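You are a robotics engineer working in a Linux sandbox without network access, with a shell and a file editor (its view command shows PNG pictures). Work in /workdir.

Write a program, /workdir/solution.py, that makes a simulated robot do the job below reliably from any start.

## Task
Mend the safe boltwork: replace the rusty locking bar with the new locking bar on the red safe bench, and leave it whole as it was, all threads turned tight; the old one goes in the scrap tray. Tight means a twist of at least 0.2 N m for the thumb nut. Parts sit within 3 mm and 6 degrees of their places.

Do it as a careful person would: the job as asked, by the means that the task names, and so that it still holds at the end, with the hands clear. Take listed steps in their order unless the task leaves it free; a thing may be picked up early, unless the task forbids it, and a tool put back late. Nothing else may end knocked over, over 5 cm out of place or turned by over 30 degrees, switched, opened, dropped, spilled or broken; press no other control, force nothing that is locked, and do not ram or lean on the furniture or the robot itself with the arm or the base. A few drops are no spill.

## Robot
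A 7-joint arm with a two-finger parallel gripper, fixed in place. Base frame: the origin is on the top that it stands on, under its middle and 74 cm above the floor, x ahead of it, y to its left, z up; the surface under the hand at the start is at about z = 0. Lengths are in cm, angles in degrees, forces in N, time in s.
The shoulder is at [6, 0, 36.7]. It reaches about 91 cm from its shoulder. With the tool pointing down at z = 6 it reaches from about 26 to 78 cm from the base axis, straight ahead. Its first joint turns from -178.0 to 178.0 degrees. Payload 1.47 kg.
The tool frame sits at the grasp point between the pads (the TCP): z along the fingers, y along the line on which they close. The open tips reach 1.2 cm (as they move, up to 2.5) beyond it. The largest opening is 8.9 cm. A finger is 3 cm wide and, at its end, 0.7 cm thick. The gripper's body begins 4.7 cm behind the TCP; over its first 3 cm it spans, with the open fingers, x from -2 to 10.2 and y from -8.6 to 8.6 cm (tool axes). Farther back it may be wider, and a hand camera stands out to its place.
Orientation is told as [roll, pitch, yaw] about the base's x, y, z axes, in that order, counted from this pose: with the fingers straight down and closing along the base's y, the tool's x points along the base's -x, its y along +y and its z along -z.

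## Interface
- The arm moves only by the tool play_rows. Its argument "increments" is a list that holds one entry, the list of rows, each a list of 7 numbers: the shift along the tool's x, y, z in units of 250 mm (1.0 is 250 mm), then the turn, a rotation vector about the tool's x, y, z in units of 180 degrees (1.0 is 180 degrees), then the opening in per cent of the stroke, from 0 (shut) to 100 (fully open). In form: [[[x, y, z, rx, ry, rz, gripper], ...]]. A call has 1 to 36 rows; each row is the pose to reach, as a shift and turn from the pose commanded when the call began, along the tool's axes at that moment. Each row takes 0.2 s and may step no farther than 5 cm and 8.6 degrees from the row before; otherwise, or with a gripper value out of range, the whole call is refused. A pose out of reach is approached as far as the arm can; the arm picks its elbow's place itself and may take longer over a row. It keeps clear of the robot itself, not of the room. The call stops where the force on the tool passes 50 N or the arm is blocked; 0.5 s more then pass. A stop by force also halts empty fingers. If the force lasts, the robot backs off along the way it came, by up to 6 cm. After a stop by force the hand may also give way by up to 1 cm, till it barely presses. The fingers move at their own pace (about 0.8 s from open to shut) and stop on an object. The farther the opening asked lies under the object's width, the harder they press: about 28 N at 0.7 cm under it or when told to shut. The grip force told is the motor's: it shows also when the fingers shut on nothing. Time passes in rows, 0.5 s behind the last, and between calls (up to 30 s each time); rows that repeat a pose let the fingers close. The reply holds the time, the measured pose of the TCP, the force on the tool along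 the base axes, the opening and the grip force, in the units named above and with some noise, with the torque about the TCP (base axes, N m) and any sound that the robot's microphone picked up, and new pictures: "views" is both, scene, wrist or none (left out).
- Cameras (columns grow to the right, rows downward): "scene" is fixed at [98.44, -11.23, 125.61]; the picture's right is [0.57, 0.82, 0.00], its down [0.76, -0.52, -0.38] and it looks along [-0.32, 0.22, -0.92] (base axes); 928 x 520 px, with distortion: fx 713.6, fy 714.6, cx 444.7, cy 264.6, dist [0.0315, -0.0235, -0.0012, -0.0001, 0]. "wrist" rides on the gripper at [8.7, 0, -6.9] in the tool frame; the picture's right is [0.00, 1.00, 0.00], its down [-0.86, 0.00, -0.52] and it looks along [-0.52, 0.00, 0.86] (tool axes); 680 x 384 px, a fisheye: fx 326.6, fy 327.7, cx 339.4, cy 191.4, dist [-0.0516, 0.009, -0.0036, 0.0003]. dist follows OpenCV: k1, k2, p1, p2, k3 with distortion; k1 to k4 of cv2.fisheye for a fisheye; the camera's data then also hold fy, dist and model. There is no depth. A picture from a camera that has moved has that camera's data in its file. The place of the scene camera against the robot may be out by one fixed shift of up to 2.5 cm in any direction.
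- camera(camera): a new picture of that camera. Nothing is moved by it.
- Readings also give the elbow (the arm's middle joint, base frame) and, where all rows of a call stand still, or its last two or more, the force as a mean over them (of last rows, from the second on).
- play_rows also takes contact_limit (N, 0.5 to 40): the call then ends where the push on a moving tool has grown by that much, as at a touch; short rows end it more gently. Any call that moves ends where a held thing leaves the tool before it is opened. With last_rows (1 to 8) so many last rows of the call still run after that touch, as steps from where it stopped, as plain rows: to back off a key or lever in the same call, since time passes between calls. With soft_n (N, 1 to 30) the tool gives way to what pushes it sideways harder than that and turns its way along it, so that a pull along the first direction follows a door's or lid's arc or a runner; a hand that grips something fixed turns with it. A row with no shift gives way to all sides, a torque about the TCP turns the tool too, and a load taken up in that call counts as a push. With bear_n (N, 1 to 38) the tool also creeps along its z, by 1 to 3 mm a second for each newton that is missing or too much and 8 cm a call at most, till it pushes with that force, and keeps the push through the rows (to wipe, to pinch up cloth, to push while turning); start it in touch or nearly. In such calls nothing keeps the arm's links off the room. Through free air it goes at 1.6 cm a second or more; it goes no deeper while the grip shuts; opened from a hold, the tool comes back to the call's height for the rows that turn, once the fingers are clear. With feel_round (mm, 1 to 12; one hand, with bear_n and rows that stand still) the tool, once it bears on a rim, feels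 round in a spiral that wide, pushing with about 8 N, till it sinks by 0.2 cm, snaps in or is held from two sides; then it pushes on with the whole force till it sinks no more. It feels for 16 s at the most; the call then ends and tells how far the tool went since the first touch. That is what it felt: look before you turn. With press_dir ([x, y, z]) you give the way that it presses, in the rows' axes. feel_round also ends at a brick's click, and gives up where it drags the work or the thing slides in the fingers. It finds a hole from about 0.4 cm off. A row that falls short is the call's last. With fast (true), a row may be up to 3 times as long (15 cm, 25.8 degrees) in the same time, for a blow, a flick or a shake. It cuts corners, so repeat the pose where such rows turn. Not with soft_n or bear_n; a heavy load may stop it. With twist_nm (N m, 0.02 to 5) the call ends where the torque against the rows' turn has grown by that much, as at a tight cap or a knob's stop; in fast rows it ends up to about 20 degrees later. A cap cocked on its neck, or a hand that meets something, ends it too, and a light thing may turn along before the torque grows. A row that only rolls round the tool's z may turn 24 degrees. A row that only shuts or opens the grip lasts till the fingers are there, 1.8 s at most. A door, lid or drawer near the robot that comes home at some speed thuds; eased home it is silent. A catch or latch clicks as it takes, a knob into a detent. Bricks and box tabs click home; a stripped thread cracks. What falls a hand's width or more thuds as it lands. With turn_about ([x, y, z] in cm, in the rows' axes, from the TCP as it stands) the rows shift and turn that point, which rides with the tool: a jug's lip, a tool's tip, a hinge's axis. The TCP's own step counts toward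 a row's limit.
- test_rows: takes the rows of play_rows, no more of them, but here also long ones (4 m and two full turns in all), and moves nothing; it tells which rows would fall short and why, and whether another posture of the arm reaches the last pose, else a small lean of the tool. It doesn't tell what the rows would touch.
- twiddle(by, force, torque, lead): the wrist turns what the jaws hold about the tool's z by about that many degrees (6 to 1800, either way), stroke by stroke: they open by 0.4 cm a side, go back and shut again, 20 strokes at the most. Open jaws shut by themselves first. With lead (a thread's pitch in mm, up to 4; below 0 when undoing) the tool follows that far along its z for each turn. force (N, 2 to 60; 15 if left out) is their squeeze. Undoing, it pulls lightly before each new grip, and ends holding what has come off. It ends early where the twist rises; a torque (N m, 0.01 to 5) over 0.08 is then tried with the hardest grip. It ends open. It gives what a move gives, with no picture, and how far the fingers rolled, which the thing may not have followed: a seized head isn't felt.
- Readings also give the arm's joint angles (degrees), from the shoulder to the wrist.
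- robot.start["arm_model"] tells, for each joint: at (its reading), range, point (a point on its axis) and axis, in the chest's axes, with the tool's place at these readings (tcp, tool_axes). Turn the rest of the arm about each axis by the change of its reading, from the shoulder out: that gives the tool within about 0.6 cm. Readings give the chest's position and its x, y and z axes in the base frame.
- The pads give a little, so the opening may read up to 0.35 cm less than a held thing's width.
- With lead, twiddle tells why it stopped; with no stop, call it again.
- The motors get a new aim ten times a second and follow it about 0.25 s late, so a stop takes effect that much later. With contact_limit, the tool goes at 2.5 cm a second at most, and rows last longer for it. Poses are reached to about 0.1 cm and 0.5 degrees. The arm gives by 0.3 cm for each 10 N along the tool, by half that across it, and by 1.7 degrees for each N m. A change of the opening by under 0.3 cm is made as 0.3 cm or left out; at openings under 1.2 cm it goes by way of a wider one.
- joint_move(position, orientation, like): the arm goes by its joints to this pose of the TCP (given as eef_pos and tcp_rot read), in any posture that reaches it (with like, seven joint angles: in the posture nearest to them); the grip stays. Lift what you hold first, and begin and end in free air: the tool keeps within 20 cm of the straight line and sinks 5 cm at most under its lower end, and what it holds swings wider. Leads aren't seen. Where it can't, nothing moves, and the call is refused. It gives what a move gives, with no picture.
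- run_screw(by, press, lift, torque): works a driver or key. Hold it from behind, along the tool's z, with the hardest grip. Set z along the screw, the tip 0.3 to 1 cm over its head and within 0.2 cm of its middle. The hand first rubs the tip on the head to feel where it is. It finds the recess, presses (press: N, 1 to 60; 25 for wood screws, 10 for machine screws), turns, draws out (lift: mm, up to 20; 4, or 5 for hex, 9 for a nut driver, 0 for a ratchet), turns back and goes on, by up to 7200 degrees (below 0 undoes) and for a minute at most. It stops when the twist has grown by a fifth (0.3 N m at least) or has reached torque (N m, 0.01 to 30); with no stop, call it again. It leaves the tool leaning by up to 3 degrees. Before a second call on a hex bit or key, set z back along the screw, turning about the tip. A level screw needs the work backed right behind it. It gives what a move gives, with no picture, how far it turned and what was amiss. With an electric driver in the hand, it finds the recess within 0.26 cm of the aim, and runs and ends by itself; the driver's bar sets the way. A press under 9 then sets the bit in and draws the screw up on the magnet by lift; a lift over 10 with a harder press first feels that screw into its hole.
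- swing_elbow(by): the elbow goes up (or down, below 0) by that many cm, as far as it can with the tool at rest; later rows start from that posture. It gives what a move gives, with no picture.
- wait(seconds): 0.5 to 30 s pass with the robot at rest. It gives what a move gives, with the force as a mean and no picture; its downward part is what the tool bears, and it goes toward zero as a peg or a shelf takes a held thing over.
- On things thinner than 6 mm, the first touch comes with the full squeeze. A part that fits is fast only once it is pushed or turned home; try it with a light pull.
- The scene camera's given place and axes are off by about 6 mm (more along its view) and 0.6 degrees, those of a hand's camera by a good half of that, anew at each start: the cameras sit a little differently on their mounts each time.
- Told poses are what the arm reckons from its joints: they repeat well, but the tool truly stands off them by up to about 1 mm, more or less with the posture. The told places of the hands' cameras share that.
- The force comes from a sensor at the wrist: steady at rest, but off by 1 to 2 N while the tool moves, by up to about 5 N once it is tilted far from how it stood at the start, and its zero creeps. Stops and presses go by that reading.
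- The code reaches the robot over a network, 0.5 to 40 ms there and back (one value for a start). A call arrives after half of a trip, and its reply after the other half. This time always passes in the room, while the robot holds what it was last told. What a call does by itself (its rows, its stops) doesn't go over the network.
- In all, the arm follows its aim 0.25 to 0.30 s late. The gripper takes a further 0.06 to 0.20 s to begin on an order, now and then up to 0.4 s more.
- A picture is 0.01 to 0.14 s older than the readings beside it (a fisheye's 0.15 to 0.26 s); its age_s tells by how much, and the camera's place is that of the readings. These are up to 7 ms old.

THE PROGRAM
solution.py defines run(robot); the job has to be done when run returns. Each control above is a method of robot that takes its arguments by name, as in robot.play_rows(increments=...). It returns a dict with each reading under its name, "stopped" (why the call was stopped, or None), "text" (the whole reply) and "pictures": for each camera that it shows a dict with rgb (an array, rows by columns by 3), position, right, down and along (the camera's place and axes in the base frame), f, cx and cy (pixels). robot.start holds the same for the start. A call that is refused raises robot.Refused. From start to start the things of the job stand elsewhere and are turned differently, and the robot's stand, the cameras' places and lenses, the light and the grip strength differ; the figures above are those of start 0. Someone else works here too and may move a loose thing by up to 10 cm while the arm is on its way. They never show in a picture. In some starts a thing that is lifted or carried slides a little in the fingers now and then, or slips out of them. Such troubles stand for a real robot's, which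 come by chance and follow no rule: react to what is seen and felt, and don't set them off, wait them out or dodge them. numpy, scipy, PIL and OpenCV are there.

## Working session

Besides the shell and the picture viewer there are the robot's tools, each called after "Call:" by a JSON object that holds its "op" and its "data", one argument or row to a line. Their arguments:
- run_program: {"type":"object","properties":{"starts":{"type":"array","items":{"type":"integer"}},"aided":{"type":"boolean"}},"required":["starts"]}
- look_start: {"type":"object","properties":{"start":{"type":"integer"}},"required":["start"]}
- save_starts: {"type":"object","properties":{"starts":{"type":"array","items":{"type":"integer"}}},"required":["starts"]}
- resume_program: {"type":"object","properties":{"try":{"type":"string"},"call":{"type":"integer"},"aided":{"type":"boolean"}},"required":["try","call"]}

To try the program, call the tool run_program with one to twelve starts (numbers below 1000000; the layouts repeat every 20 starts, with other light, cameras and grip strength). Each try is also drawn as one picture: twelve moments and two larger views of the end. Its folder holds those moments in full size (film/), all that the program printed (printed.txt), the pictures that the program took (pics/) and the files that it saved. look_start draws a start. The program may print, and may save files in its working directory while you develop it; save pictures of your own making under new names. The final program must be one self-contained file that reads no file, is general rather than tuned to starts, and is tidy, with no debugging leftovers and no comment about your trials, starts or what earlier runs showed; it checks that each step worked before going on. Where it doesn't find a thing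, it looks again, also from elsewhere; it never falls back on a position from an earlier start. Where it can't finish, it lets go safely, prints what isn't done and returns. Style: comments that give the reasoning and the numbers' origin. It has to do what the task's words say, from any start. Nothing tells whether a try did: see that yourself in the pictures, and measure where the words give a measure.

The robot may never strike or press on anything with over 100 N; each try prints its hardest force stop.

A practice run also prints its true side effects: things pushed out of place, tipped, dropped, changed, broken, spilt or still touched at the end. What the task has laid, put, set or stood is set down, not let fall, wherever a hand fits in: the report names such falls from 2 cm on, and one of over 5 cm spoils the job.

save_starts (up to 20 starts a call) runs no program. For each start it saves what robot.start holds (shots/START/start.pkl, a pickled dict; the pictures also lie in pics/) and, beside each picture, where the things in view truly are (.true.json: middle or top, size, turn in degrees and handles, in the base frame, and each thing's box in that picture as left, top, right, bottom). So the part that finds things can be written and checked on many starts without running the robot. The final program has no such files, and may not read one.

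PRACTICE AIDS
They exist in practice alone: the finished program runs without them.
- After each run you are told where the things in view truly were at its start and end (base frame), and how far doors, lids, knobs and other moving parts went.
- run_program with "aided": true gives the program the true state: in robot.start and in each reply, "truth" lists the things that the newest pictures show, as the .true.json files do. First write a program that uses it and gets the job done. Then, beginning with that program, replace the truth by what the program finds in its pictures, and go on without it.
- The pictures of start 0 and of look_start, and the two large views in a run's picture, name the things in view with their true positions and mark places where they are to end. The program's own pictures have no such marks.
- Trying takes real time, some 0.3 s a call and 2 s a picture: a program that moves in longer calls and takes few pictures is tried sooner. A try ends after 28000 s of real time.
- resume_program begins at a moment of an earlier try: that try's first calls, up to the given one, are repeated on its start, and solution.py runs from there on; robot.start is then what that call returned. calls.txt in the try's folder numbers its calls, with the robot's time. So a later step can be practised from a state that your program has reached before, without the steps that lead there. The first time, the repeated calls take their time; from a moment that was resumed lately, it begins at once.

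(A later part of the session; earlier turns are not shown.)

```bash
cd /workdir && ls && ls runs && wc -l src/*.py tmp/dev.py && cat src/a_geometry.py
```

```text
pics
runs
shots
solution.py
src
start0
tmp
002_start0
003_start0
004_start0
005_start0
005_start1
005_start2
005_start3
005_start4
005_start5
005_start6
005_start7
005_start8
005_start9
006_start10
006_start12
006_start15
006_start16
006_start17
006_start18
007_start22
008_start22
009_start26
009_start29
009_start32
009_start36
009_start37
009_start38
  246 src/a_geometry.py
  312 src/b_vision.py
  180 src/c_hand.py
  280 src/d_planning.py
  191 src/e_handling.py
  230 src/f_job.py
   55 tmp/dev.py
 1494 total
"""Mend the safe boltwork: exchange the rusty locking bar for the new one.

The leaflet builds the boltwork up as bars, bolt carrier, guide strap, thumb
nuts.  So nuts, strap and carrier come off and are parked on the bench, the
rusty bar goes to the scrap tray, and the new bar and the parked parts go in.

Every part is found in the hand camera's pictures just before it is gripped,
measured again between the fingers before it is fitted, and looked at once
more after it has been let go.

Units are cm, degrees, N and N m.  A pose is a 4 x 4 matrix.  The case frame
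has its origin on the bench under the middle of the guide strap, x along the
bars toward their tips and z up.
"""
import copy
import functools
import itertools

import cv2
import numpy as np
from scipy.spatial.transform import Rotation

# ------------------------------------------------------------------ poses

UP = np.array([0.0, 0.0, 1.0])
inv = np.linalg.inv
norm = np.linalg.norm


def pose(position=(0, 0, 0), rotvec=(0, 0, 0)):
    result = np.eye(4)
    result[:3, :3] = cv2.Rodrigues(np.radians(np.asarray(rotvec, float)))[0]
    result[:3, 3] = position
    return result


def shift(x=0.0, y=0.0, z=0.0):
    return pose((x, y, z))


def turn(x=0.0, y=0.0, z=0.0):
    return pose(rotvec=(x, y, z))


def apply(frame, points):
    return np.asarray(points, float) @ frame[:3, :3].T + frame[:3, 3]


def moved_to(frame, position):
    result = frame.copy()
    result[:3, 3] = position
    return result


def at_height(frame, z):
    return moved_to(frame, (frame[0, 3], frame[1, 3], z))


def rotvec_of(frame):
    return Rotation.from_matrix(frame[:3, :3]).as_rotvec(degrees=True)


def yaw_of(frame):
    return np.degrees(np.arctan2(frame[1, 0], frame[0, 0]))


def tilt_of(frame):
    """The angle between a frame's z axis and the vertical."""
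    return np.degrees(np.arccos(np.clip(frame[2, 2], -1, 1)))


def wrap(angle):
    return (angle + 180) % 360 - 180


def ramp(value, low, high):
    return np.clip((value - low) / (high - low), 0, 1)


class Trouble(Exception):
    """A step has not worked; the message says what was seen or felt."""


# ----------------------------------------------------------------- shapes


def circle(radius, x=0.0, y=0.0, sides=24):
    angles = np.arange(sides) * 2 * np.pi / sides
    return np.c_[x + radius * np.cos(angles), y + radius * np.sin(angles)]


def polygon(corners, step=0.35):
    """An outline in short pieces, since the fisheye bends long edges."""
    corners = np.array(corners, float)
    return np.vstack([np.linspace(a, b, int(np.ceil(norm(b - a) / step)), endpoint=False)
                      for a, b in zip(corners, np.roll(corners, -1, 0))])


def rectangle(x0, x1, y0, y1, step=0.35):
    return polygon([(x0, y0), (x1, y0), (x1, y1), (x0, y1)], step)


class Solid:
    """A body made of prisms, as far as needed to draw it and trace its outline."""

    def __init__(self, colour=None, figure=None, level=0.0):
        self.colour = colour
        self.figure, self.level = figure, level  # its outline from above, and at what height
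        self.points = np.zeros((0, 3))
        self.normals = np.zeros((0, 3))
        self.centres = np.zeros((0, 3))
        self.edges = np.zeros((0, 4), int)  # from, to, own face, face beyond
        self.caps = []                      # the faces that close a prism's ends
        self.patches = []                   # (loops, face of each) that never overlap

    def prism(self, outline, levels, holes=(), frame=np.eye(4), scales=None):
        """Adds an anticlockwise outline drawn out through the given heights."""
        scales = np.ones(len(levels)) if scales is None else scales
        owner, tops, bottoms = {}, [], []

        def face(loops):
            corners = self.points[loops[0]]
            normal = np.cross(corners, np.roll(corners, -1, 0)).sum(0)
            index = len(self.normals)
            self.normals = np.vstack([self.normals, normal / norm(normal)])
            self.centres = np.vstack([self.centres, corners.mean(0)])
            for loop in loops:
                owner.update({edge: index for edge in zip(loop, np.roll(loop, -1))})
            return index

        for ring in [outline] + [hole[::-1] for hole in holes]:
            grid = len(self.points) + np.arange(len(levels) * len(ring)).reshape(len(levels), -1)
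            layers = [np.c_[ring * s, np.full(len(ring), z)] for z, s in zip(levels, scales)]
            self.points = np.vstack([self.points, apply(frame, np.vstack(layers))])
            after = np.roll(grid, -1, 1)
            quads = np.stack([grid[:-1], after[:-1], after[1:], grid[1:]], -1).reshape(-1, 4)
            self.patches.append((quads, [face([quad]) for quad in quads]))
            tops.append(grid[-1])
            bottoms.append(grid[0, ::-1])
        for loops in (tops, bottoms):
            self.caps.append(face(loops))
            self.patches.append((loops, self.caps[-1:] * len(loops)))
        self.edges = np.vstack([self.edges, [(a, b, f, owner[b, a]) for (a, b), f in owner.items()]])
        return self

    def box(self, x0, x1, y0, y1, z0, z1, step=2.0):
        levels = np.linspace(z0, z1, int(np.ceil((z1 - z0) / step)) + 1)
        return self.prism(rectangle(x0, x1, y0, y1, step), levels)

    def shown(self, eye):
        """Which faces show the body's colour to a camera at this place."""
        rays = self.centres - eye[:3, 3]
        rays /= norm(rays, axis=1, keepdims=True)
        facing = np.sum(rays * self.normals, 1)
        return facing < 0, rays - 2 * facing[:, None] * self.normals


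# The parts' sizes were measured in rectified pictures of the hand camera.
# Nut and plates have their origin in their lower face, the carrier's at its
# middle hole; a bar has it on its axis, halfway from the head to the tip.
NUT_RADIUS, NUT_HEIGHT, PLATE = 1.28, 1.6, 0.7
STUDS_Y = (-2.5, 2.5)
BAR_HALF, PIN_X = 5.4, -4.4
TRAY_HALF, TRAY_RIM, TRAY_FLOOR, TRAY_WALL = (8.0, 5.0), 2.4, 0.4, 0.4

TEE = polygon([(1.1, -6.2), (1.1, 6.2), (-1.1, 6.2), (-1.1, 1), (-6.2, 1), (-6.2, -1), (-1.1, -1), (-1.1, -6.2)])
OBLONG = rectangle(-1.1, 1.1, -7.2, 7.2)
RIM = rectangle(-TRAY_HALF[0], TRAY_HALF[0], -TRAY_HALF[1], TRAY_HALF[1], 0.6)

NUT = Solid("brass", circle(NUT_RADIUS), NUT_HEIGHT).prism(
    circle(NUT_RADIUS, sides=36), [0.42, 0.8, 1.2, NUT_HEIGHT], [circle(0.41)])
STRAP = Solid("blue", OBLONG, PLATE).prism(OBLONG, [0, PLATE], [circle(0.5, y=y) for y in STUDS_Y])
CARRIER = Solid("brass", TEE, PLATE).prism(
    TEE, [0, PLATE], [circle(0.52, x, y) for x, y in [(0, -5), (0, 0), (0, 5), (-5.2, 0)]])
TRAY = Solid("red", RIM, TRAY_RIM / 2).prism(RIM, np.linspace(0, TRAY_RIM, 5))


def bar_solid(colour):
    """Square head, round shank with a chamfered tip, and the pin on the head."""
    levels = np.r_[np.linspace(PIN_X + 1, BAR_HALF - 0.3, 15), BAR_HALF]
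    bar = Solid(colour, rectangle(-BAR_HALF, BAR_HALF, -0.7, 0.7), 0.6)
    bar.box(-BAR_HALF, PIN_X + 1, -1, 1, -1, 1, 0.25)
    bar.prism(circle(1.0, sides=40), levels, frame=turn(y=90), scales=[1] * 15 + [0.8])
    return bar.prism(circle(0.35, PIN_X, sides=16), np.linspace(1, 2.3, 6))


NEW_BAR, RUSTY_BAR = bar_solid("steel"), bar_solid("rust")

# Where the parts sit in the case frame.
NUT_SEATS = [shift(0, y, 8.0) for y in STUDS_Y]
STRAP_SEAT = shift(0, 0, 7.3)
CARRIER_SEAT = shift(-7.6, 0, 7.2)
BAR_SEAT = shift(-3.2, 0, 6.2)


def both_sides(x0, x1, y0, y1, z0, z1):
    return [(x0, x1, y0, y1, z0, z1), (x0, x1, -y1, -y0, z0, z1)]


# What stays of the boltwork, as boxes (x0, x1, y0, y1, z0, z1) in the case frame.
CASE_FLOOR, CASE_TOP, PIN_TOP, STUD_TOP = 4.2, 9.6, 8.5, 9.3
CASE_SHELL = [
    (-26.0, 2.4, -9.0, 9.0, 3.3, CASE_FLOOR),         # door plate with its hinges
    *both_sides(-23.7, 1.1, 7.2, 7.8, 4.2, 6.9),      # side walls
    (-23.7, -23.2, -7.8, 7.8, 4.2, 6.9),              # rear wall
    *both_sides(-1.1, 1.1, 1.1, 3.9, 4.2, 7.3),       # front wall, slotted for the bars
    *both_sides(-1.1, 1.1, 6.1, 7.8, 4.2, 7.3),
    (-22.7, -17.8, -4.2, 4.2, 4.2, 7.2),              # lock
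    *both_sides(-3.2, -0.6, 8.4, 10.5, 3.3, 5.7),     # clamps
    *both_sides(-22.2, -19.6, 8.4, 10.5, 3.3, 5.7),
    *both_sides(-3.9, 0.1, 6.0, 10.5, 0, 3.3),        # feet
    *both_sides(-22.9, -18.9, 6.0, 10.5, 0, 3.3),
]
CASE_WORKS = [
    *both_sides(-8.6, 2.2, 4.0, 6.0, 5.7, 6.6),       # outer bars, roughly round
    *both_sides(-8.6, 2.2, 4.5, 5.5, 5.2, 7.2),
    *both_sides(-8.6, -6.6, 4.0, 6.0, 5.2, 7.2),      # their heads and pins
    *both_sides(-8.0, -7.2, 4.6, 5.4, 7.2, PIN_TOP),
    *both_sides(-0.4, 0.4, 2.1, 2.9, 7.3, STUD_TOP),  # studs
    *both_sides(-6.0, -5.4, 1.1, 7.2, 4.2, 5.6),      # notched rib
    (-8.7, -5.4, -6.2, 6.2, 4.2, 5.2),                # bed of the heads
    (-9.2, -8.7, -6.2, 6.2, 4.2, 6.4),                # stop behind the heads
    (-16.9, -11.9, -0.8, 0.8, 4.2, 7.2),              # crank disc and its pin
    (-16.5, -12.3, -2.3, 2.3, 4.2, 7.2),
    (-13.2, -12.4, -0.4, 0.4, 7.2, PIN_TOP),
]
BAR_REST = [
    (9.8, 21.7, -8.1, -4.0, 0, 0.4),                  # the fixture's board for a spare bar
    (10.6, 12.6, -7.1, -5.1, 0.4, 1.1),               # and its two blocks
    (19.4, 21.0, -7.0, -5.3, 0.4, 1.1),
]
CASE = Solid()
for extent in CASE_SHELL:
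    CASE.box(*extent)
CRANK = Solid("brass").prism(circle(2.5, -14.4), [6.0, 7.2])

# One finger with its linkage, from the middle of the pad's front edge.
FINGER = Solid().prism(
    polygon([(0, 0), (7.4, 0), (7.4, 5.3), (6.5, 5.3), (4.3, 1.8), (3.9, 1.3), (1, 1.3), (1, 0.7), (0, 0.7)], 1.0),
    [-1.55, 0, 1.55], frame=turn(y=90))


def fingertip(width):
    """How far the tips reach past the TCP: 1.2 when open, swinging out on 5.5 cm links."""
    return np.sqrt(5.5 ** 2 - (width / 2 - 0.89) ** 2) - 3.0
```

```bash
cd /workdir && cat src/b_vision.py
```

```text
# ----------------------------------------------------------------- seeing


class View:
    """One picture with its camera; `hidden` marks pixels that tell nothing."""

    # Log of red and of blue over green for the bench's wood under neutral light.
    WOOD = np.array([0.175, -0.305])

    def __init__(self, picture, wood=WOOD, correction=np.eye(4)):
        self.picture, self.wood = picture, wood
        self.rgb = np.asarray(picture["rgb"], np.float32)
        self.told = np.eye(4)
        self.told[:3] = np.array([picture[k] for k in ("right", "down", "along", "position")], float).T
        self.camera = self.told @ correction
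        self.colours = {}
        rows, columns = np.indices(self.rgb.shape[:2])
        # The fisheye's image circle is as wide as its picture.
        outside = np.hypot(columns - picture["cx"], rows - picture["cy"]) > picture["cx"] - 6
        self.hidden = outside & (picture.get("model") == "fisheye")

    def pixels(self, local):
        """Columns and rows of points given in the camera's axes (OpenCV's lens models)."""
        lens = self.picture
        k = lens.get("dist", np.zeros(5))
        x, y, z = local[..., 0], local[..., 1], local[..., 2]
        if lens.get("model") == "fisheye":
            radius = np.hypot(x, y) + 1e-9
            angle = np.minimum(np.arctan2(radius, z), 1.9)
            scale = angle * np.polyval([k[3], k[2], k[1], k[0], 1], angle ** 2) / radius
            u, v = x * scale, y * scale
        else:
            x, y = (np.clip(c / np.maximum(z, 1e-3), -1, 1) for c in (x, y))
            r2 = x * x + y * y
            scale = np.polyval([k[4], k[1], k[0], 1], r2)
            u = x * scale + 2 * k[2] * x * y + k[3] * (r2 + 2 * x * x)
            v = y * scale + k[2] * (r2 + 2 * y * y) + 2 * k[3] * x * y
        return np.stack([lens["cx"] + lens["f"] * u, lens["cy"] + lens.get("fy", lens["f"]) * v], -1)

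    def project(self, points):
        return self.pixels(apply(inv(self.camera), points))

    def chroma(self):
        smooth = np.log(cv2.GaussianBlur(self.rgb, (0, 0), 0.7) + 4)  # 4 tames the grain in the dark
        return smooth[..., [0, 2]] - smooth[..., [1]]

    def bench_chroma(self):
        """The wood's chroma as this camera shows it: the median of what is near the expected one."""
        chroma, wood = self.chroma()[~self.hidden], self.WOOD
        for radius in (0.2, 0.12, 0.08):
            near = chroma[norm(chroma - wood, axis=1) < radius]
            wood = np.median(near, 0) if len(near) else wood
        return wood

    def colour(self, name):
        """How much each pixel looks like a material, from 0 to 1.

        Against the wood, which cancels the camera's cast, the (red, blue)
        chromas are: strap (-.45, .68), brass (.05, -.38), rust (.32, .01),
        tray (.62, .25), steel and paper (-.13, .22), the bar's rest (.05, -.06).
        """
        if not self.colours:
            red, blue = np.moveaxis(self.chroma() - np.float32(self.wood), -1, 0)
            lit = ramp(self.rgb.max(-1), 22, 38)
            self.colours.update({
                "blue": ramp(blue - red, 0.55, 0.95) * ramp(blue, 0.3, 0.5),
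                "brass": ramp(-blue, 0.08, 0.26) * lit,
                "rust": ramp(red, 0.08, 0.24) * ramp(blue, 0.2, 0.1) * ramp(blue, -0.25, -0.12),
                "red": ramp(red + blue, 0.35, 0.6) * ramp(red, 0.15, 0.3),
                "steel": ramp(blue - red, 0.07, 0.27) * ramp(blue - red, 0.8, 0.6) * ramp(red, -0.32, -0.24),
                "wood": ramp(np.hypot(red, blue), 0.2, 0.12) * lit,
                "rest": ramp(red - blue, 0.03, 0.1) * ramp(np.hypot(red, blue), 0.3, 0.2),
            })
        return self.colours[name]

    def faces(self, solid, place):
        """The faces that show a solid's colour.  Polished steel is grey only
        where it mirrors what is above; elsewhere it takes the bench's colour."""
        facing, mirrored = solid.shown(inv(place) @ self.camera)
        if solid.colour == "steel":
            return facing & (mirrored @ place[2, :3] > 0.05)
        return facing

    def mask(self, solid, place, grow=0):
        shown = self.faces(solid, place)
        corners = np.round(self.project(apply(place, solid.points)) * 16).astype(np.int32)
        mask = np.zeros(self.hidden.shape, np.uint8)
        for loops, faces in solid.patches:
            drawn = [corners[loops[i]] for i in np.flatnonzero(shown[faces])]
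            if drawn:
                cv2.fillPoly(mask, drawn, 1, shift=4)
        return cv2.dilate(mask, np.ones((2 * grow + 1,) * 2, np.uint8)) > 0

    def behind(self, solid, place, grow=2):
        """The same view, less what this solid covers."""
        view = copy.copy(self)
        view.hidden = self.hidden | self.mask(solid, place, grow)
        return view


def sample(image, pixels, border=0.0):
    pixels = np.asarray(pixels, np.float32)
    grid = pixels if pixels.ndim == 3 else pixels[None]
    values = cv2.remap(np.asarray(image, np.float32), grid, None, cv2.INTER_LINEAR,
                       borderMode=cv2.BORDER_CONSTANT, borderValue=border)
    return values if pixels.ndim == 3 else values[0]


def match_outline(view, solid, place, reach):
    """Looks up to `reach` pixels to either side of a solid's edges for the true ones.

    Returns points of the solid, the edge's normal at each, and where the
    edge was found along that normal.
    """
    shown = view.faces(solid, place)
    own, beyond = shown[solid.edges[:, 2]], shown[solid.edges[:, 3]]
    # The rim of a nut's or plate's top may differ from the side below it in
    # shade only; such edges join in once the fit is close.
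    rims = np.isin(solid.edges[:, 2], solid.caps) & (reach <= 4) & (solid.colour in ("brass", "blue"))
    used = own & (rims | ~beyond)
    edges, rims = solid.edges[used], rims[used]
    if not len(edges):
        return np.zeros((0, 3)), np.zeros((0, 2)), np.zeros(0)
    points = solid.points[edges[:, :2]].mean(1)
    ends = view.project(apply(place, solid.points[edges[:, :2]]))
    along = ends[:, 1] - ends[:, 0]
    normals = np.c_[-along[:, 1], along[:, 0]] / (norm(along, axis=1, keepdims=True) + 1e-9)
    middles = view.project(apply(place, points))

    def profile(image, offsets, border=0.0):
        return sample(image, middles[:, None] + offsets[..., None] * normals[:, None], border)

    within = profile(view.mask(solid, place), np.array([2.0]))[:, 0] > 0.5
    rims &= within
    # The colour's fall over 2 px on either side, in half-pixel steps; nearer falls count more.
    offsets = np.arange(-reach - 2, reach + 2.1, 0.5)
    fall = cv2.filter2D(profile(view.colour(solid.colour), offsets), -1,
                        np.float32([[1, 1, 1, 1, 0, -1, -1, -1, -1]]) / 4)[:, 4:-4]
    raw = profile(view.rgb, offsets)
    fall[rims] = norm(raw[rims, 2:-6] - raw[rims, 6:-2], axis=-1) / 50
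    fall *= profile(view.hidden, offsets[4:-4], 1.0) < 0.01
    best = np.argmax(fall * np.exp(-0.5 * (offsets[4:-4] / reach) ** 2), 1)
    found = offsets[4:-4][best]
    good = (fall[np.arange(len(best)), best] > 0.25) & (np.abs(found) < reach)
    good &= (rims | ~within) & (sample(view.hidden, middles, 1.0) < 0.01)

    # Colour ratios pull an edge toward its darker side, so the last word goes
    # to the place where the raw pixels are halfway between the two sides.
    raw = profile(view.rgb, found[:, None] + np.arange(-2.5, 2.6, 0.5))
    contrast = raw[:, :1] - raw[:, -1:]
    inside = np.sum((raw - raw[:, -1:]) * contrast, -1) / (np.sum(contrast ** 2, -1) + 1)
    found = found + 0.5 * np.clip(inside, 0, 1).sum(1) - 2.75
    return points[good], normals[good], (np.sum(middles * normals, 1) + found)[good]


def fit_outlines(scene, spread, reaches):
    """Robust least squares of outlines onto edges, with a shrinking search.

    scene(x) lists (view, its camera, solid, its place) for the parameters x,
    which are expected to be zero, give or take `spread`.
    """
    spread = np.asarray(spread, float)
    x = np.zeros(len(spread))
    for reach in reaches:
        matches = []
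        for view, camera, solid, place in scene(x):
            view.camera = camera
            matches.append(match_outline(view, solid, place, reach))

        def misses(at):
            return np.concatenate([
                np.sum(view.pixels(apply(inv(camera) @ place, points)) * normals, 1) - found
                for (view, camera, _, place), (points, normals, found) in zip(scene(at), matches)])

        miss = misses(x)
        slopes = np.stack([(misses(x + 0.01 * step) - miss) / 0.01 for step in np.diag(spread)], 1)
        change = np.zeros(len(x))
        for _ in range(6):
            # Cauchy weights; neighbouring points err alike, so each counts as good to 2 px only.
            weights = 0.25 / (1 + ((miss + slopes @ change) / (0.3 * reach)) ** 2)
            change = -np.linalg.solve((slopes.T * weights) @ slopes + np.eye(len(x)),
                                      (slopes.T * weights) @ miss + x / spread)
        x = x + change * spread
    return x


def fit_pose(views, solid, guess, spread, reaches=(8, 6, 4, 3, 2), axes=np.eye(4)):
    """Refines a solid's pose.  `spread` says how far it may have shifted along
    and turned about the given axes, the turns being about its own origin."""
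    pivot = moved_to(axes, guess[:3, 3])

    def place(x):
        return pivot @ pose(x[:3], x[3:]) @ inv(pivot) @ guess

    return place(fit_outlines(lambda x: [(v, v.camera, solid, place(x)) for v in views], spread, reaches))


def likeness(views, solid, place):
    """The share of a solid's colour inside its outline less that just outside: 1 at best."""
    inner, outer = [], []
    for view in views:
        colour, body = view.colour(solid.colour), view.mask(solid, place)
        inner.append(colour[body & ~view.hidden])
        outer.append(colour[view.mask(solid, place, 4) & ~body & ~view.hidden])
    inner, outer = np.concatenate(inner), np.concatenate(outer)
    return float(inner.mean() - outer.mean()) if min(len(inner), len(outer)) > 30 else 0.0


class Plan:
    """A level rectangle in some frame, onto which views are rectified."""

    def __init__(self, frame, x_range, y_range, cell):
        self.frame, self.cell = frame, cell
        self.xs, self.ys = np.arange(*x_range, cell), np.arange(*y_range, cell)
        self.grid = np.stack(np.meshgrid(self.xs, self.ys), -1)

    def layers(self, views, colours, z):
        """Each colour's mean over the views that show a cell, and whether any does."""
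        points = apply(self.frame, np.dstack([self.grid, np.full(self.grid.shape[:2], z)]))
        sums, count = np.zeros((len(colours),) + points.shape[:2], np.float32), 0
        for view in views:
            pixels = view.project(points)
            seen = sample(view.hidden, pixels, 1.0) < 0.01
            sums += [sample(view.colour(name), pixels) * seen for name in colours]
            count = count + seen
        return np.float32(sums / np.maximum(count, 1)), count > 0

    def stencil(self, outlines, yaw, border):
        """The outlines filled, or else a border so wide round them, as a kernel that takes a mean."""
        half = int((norm(np.vstack(outlines), axis=1).max() + border) / self.cell) + 1
        image = np.zeros((2 * half + 1,) * 2, np.uint8)
        for outline in outlines:
            corners = outline @ turn(z=yaw)[:2, :2].T / self.cell + half
            cv2.fillPoly(image, [np.round(corners * 16).astype(np.int32)], 1, shift=4)
        if border:
            image = (image == 0) & (self.distance_to(image > 0) <= border)
        return np.float32(image) / image.sum()

    def cells(self, points):
        return (apply(inv(self.frame), points)[..., :2] - self.grid[0, 0]) / self.cell

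    def read(self, layer, points):
        return sample(layer, self.cells(points))

    def covered(self, points):
        """The cells under the points' hull."""
        image = np.zeros(self.grid.shape[:2], np.uint8)
        return cv2.fillConvexPoly(image, cv2.convexHull(np.int32(np.round(self.cells(points)))), 1) > 0

    def distance_to(self, cells):
        return cv2.distanceTransform(np.uint8(~cells), cv2.DIST_L2, 5) * self.cell

    def search(self, terms, yaws, count=1):
        """The best places for a pattern, as (score, pose), at least 3 cm apart.

        Each term is (layer, outlines, border, weight): the layer's mean under that stencil counts so much.
        """
        best = np.full(self.grid.shape[:2], -np.inf)
        best_yaw = np.zeros(best.shape)
        for yaw in yaws:
            score = sum(weight * cv2.filter2D(layer, -1, self.stencil(outlines, yaw, border))
                        for layer, outlines, border, weight in terms)
            best_yaw[score > best] = yaw
            best = np.maximum(best, score)
        found = []
        for _ in range(count):
            cell = np.unravel_index(np.argmax(best), best.shape)
            found.append((float(best[cell]), self.frame @ pose((*self.grid[cell], 0), (0, 0, best_yaw[cell]))))
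            best[norm(self.grid - self.grid[cell], axis=-1) < 3] = -np.inf
        return found


def find_case(view):
    """The case's rough pose from the blue strap with the brass T behind it, or None."""
    plan = Plan(np.eye(4), (-60, 95), (-95, 95), 0.4)
    (blue, brass), _ = plan.layers([view], ["blue", "brass"], STRAP_SEAT[2, 3] + PLATE)
    strap_ends = [rectangle(-0.8, 0.8, 4.2, 7), rectangle(-0.8, 0.8, -7, -4.2)]
    tee = [rectangle(-8.4, -6.8, -6, 6), rectangle(-16, -8, -0.8, 0.8)]
    gaps = [rectangle(-5.8, -2.5, -6, 6), rectangle(-16, -10, 3.5, 6), rectangle(-16, -10, -6, -3.5)]
    score, case = plan.search([(blue, strap_ends, 0, 0.5), (brass, tee, 0, 0.5), (blue + brass, gaps, 0, -1)],
                              range(0, 360, 5))[0]
    return case if score > 0.5 else None


def sightings(views, solid, plan, floor, count):
    """Rough poses, best first, at which a solid may lie flat on a floor at this height."""
    height = floor - solid.points[:, 2].min()
    (layer,), seen = plan.layers(views, [solid.colour], height + solid.level)
    layer[~seen] = 0.2  # what is hidden speaks neither for a place nor against it
    found = plan.search([(layer, [solid.figure], 0, 1), (layer, [solid.figure], 1.5, -1)],
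                        [0] if solid is NUT else range(0, 360 if solid is CARRIER else 180, 6), count)
    return [(score, at_height(place, height)) for score, place in found if score > 0.2]


def calibrate(views, case):
    """Fits the case's pose and the hand camera's true place on its mount together.

    The two can be told apart because the views are turned and tilted against each other.
    """
    seated = [(STRAP, STRAP_SEAT), (CARRIER, CARRIER_SEAT)] + [(NUT, seat) for seat in NUT_SEATS]

    def unpack(x):
        return case @ pose(x[:3], (0, 0, x[3])), pose(x[4:7], x[7:])

    def scene(x):
        frame, correction = unpack(x)
        return [(view, view.told @ correction, solid, frame @ seat) for view in views for solid, seat in seated]

    # The mount is said to be off by some 3.5 mm and 0.35 degrees.
    return unpack(fit_outlines(scene, [1, 1, 0.02, 3] + [0.4] * 3 + [0.5] * 3, (20, 14, 9, 6, 4, 3, 2, 2)))
```

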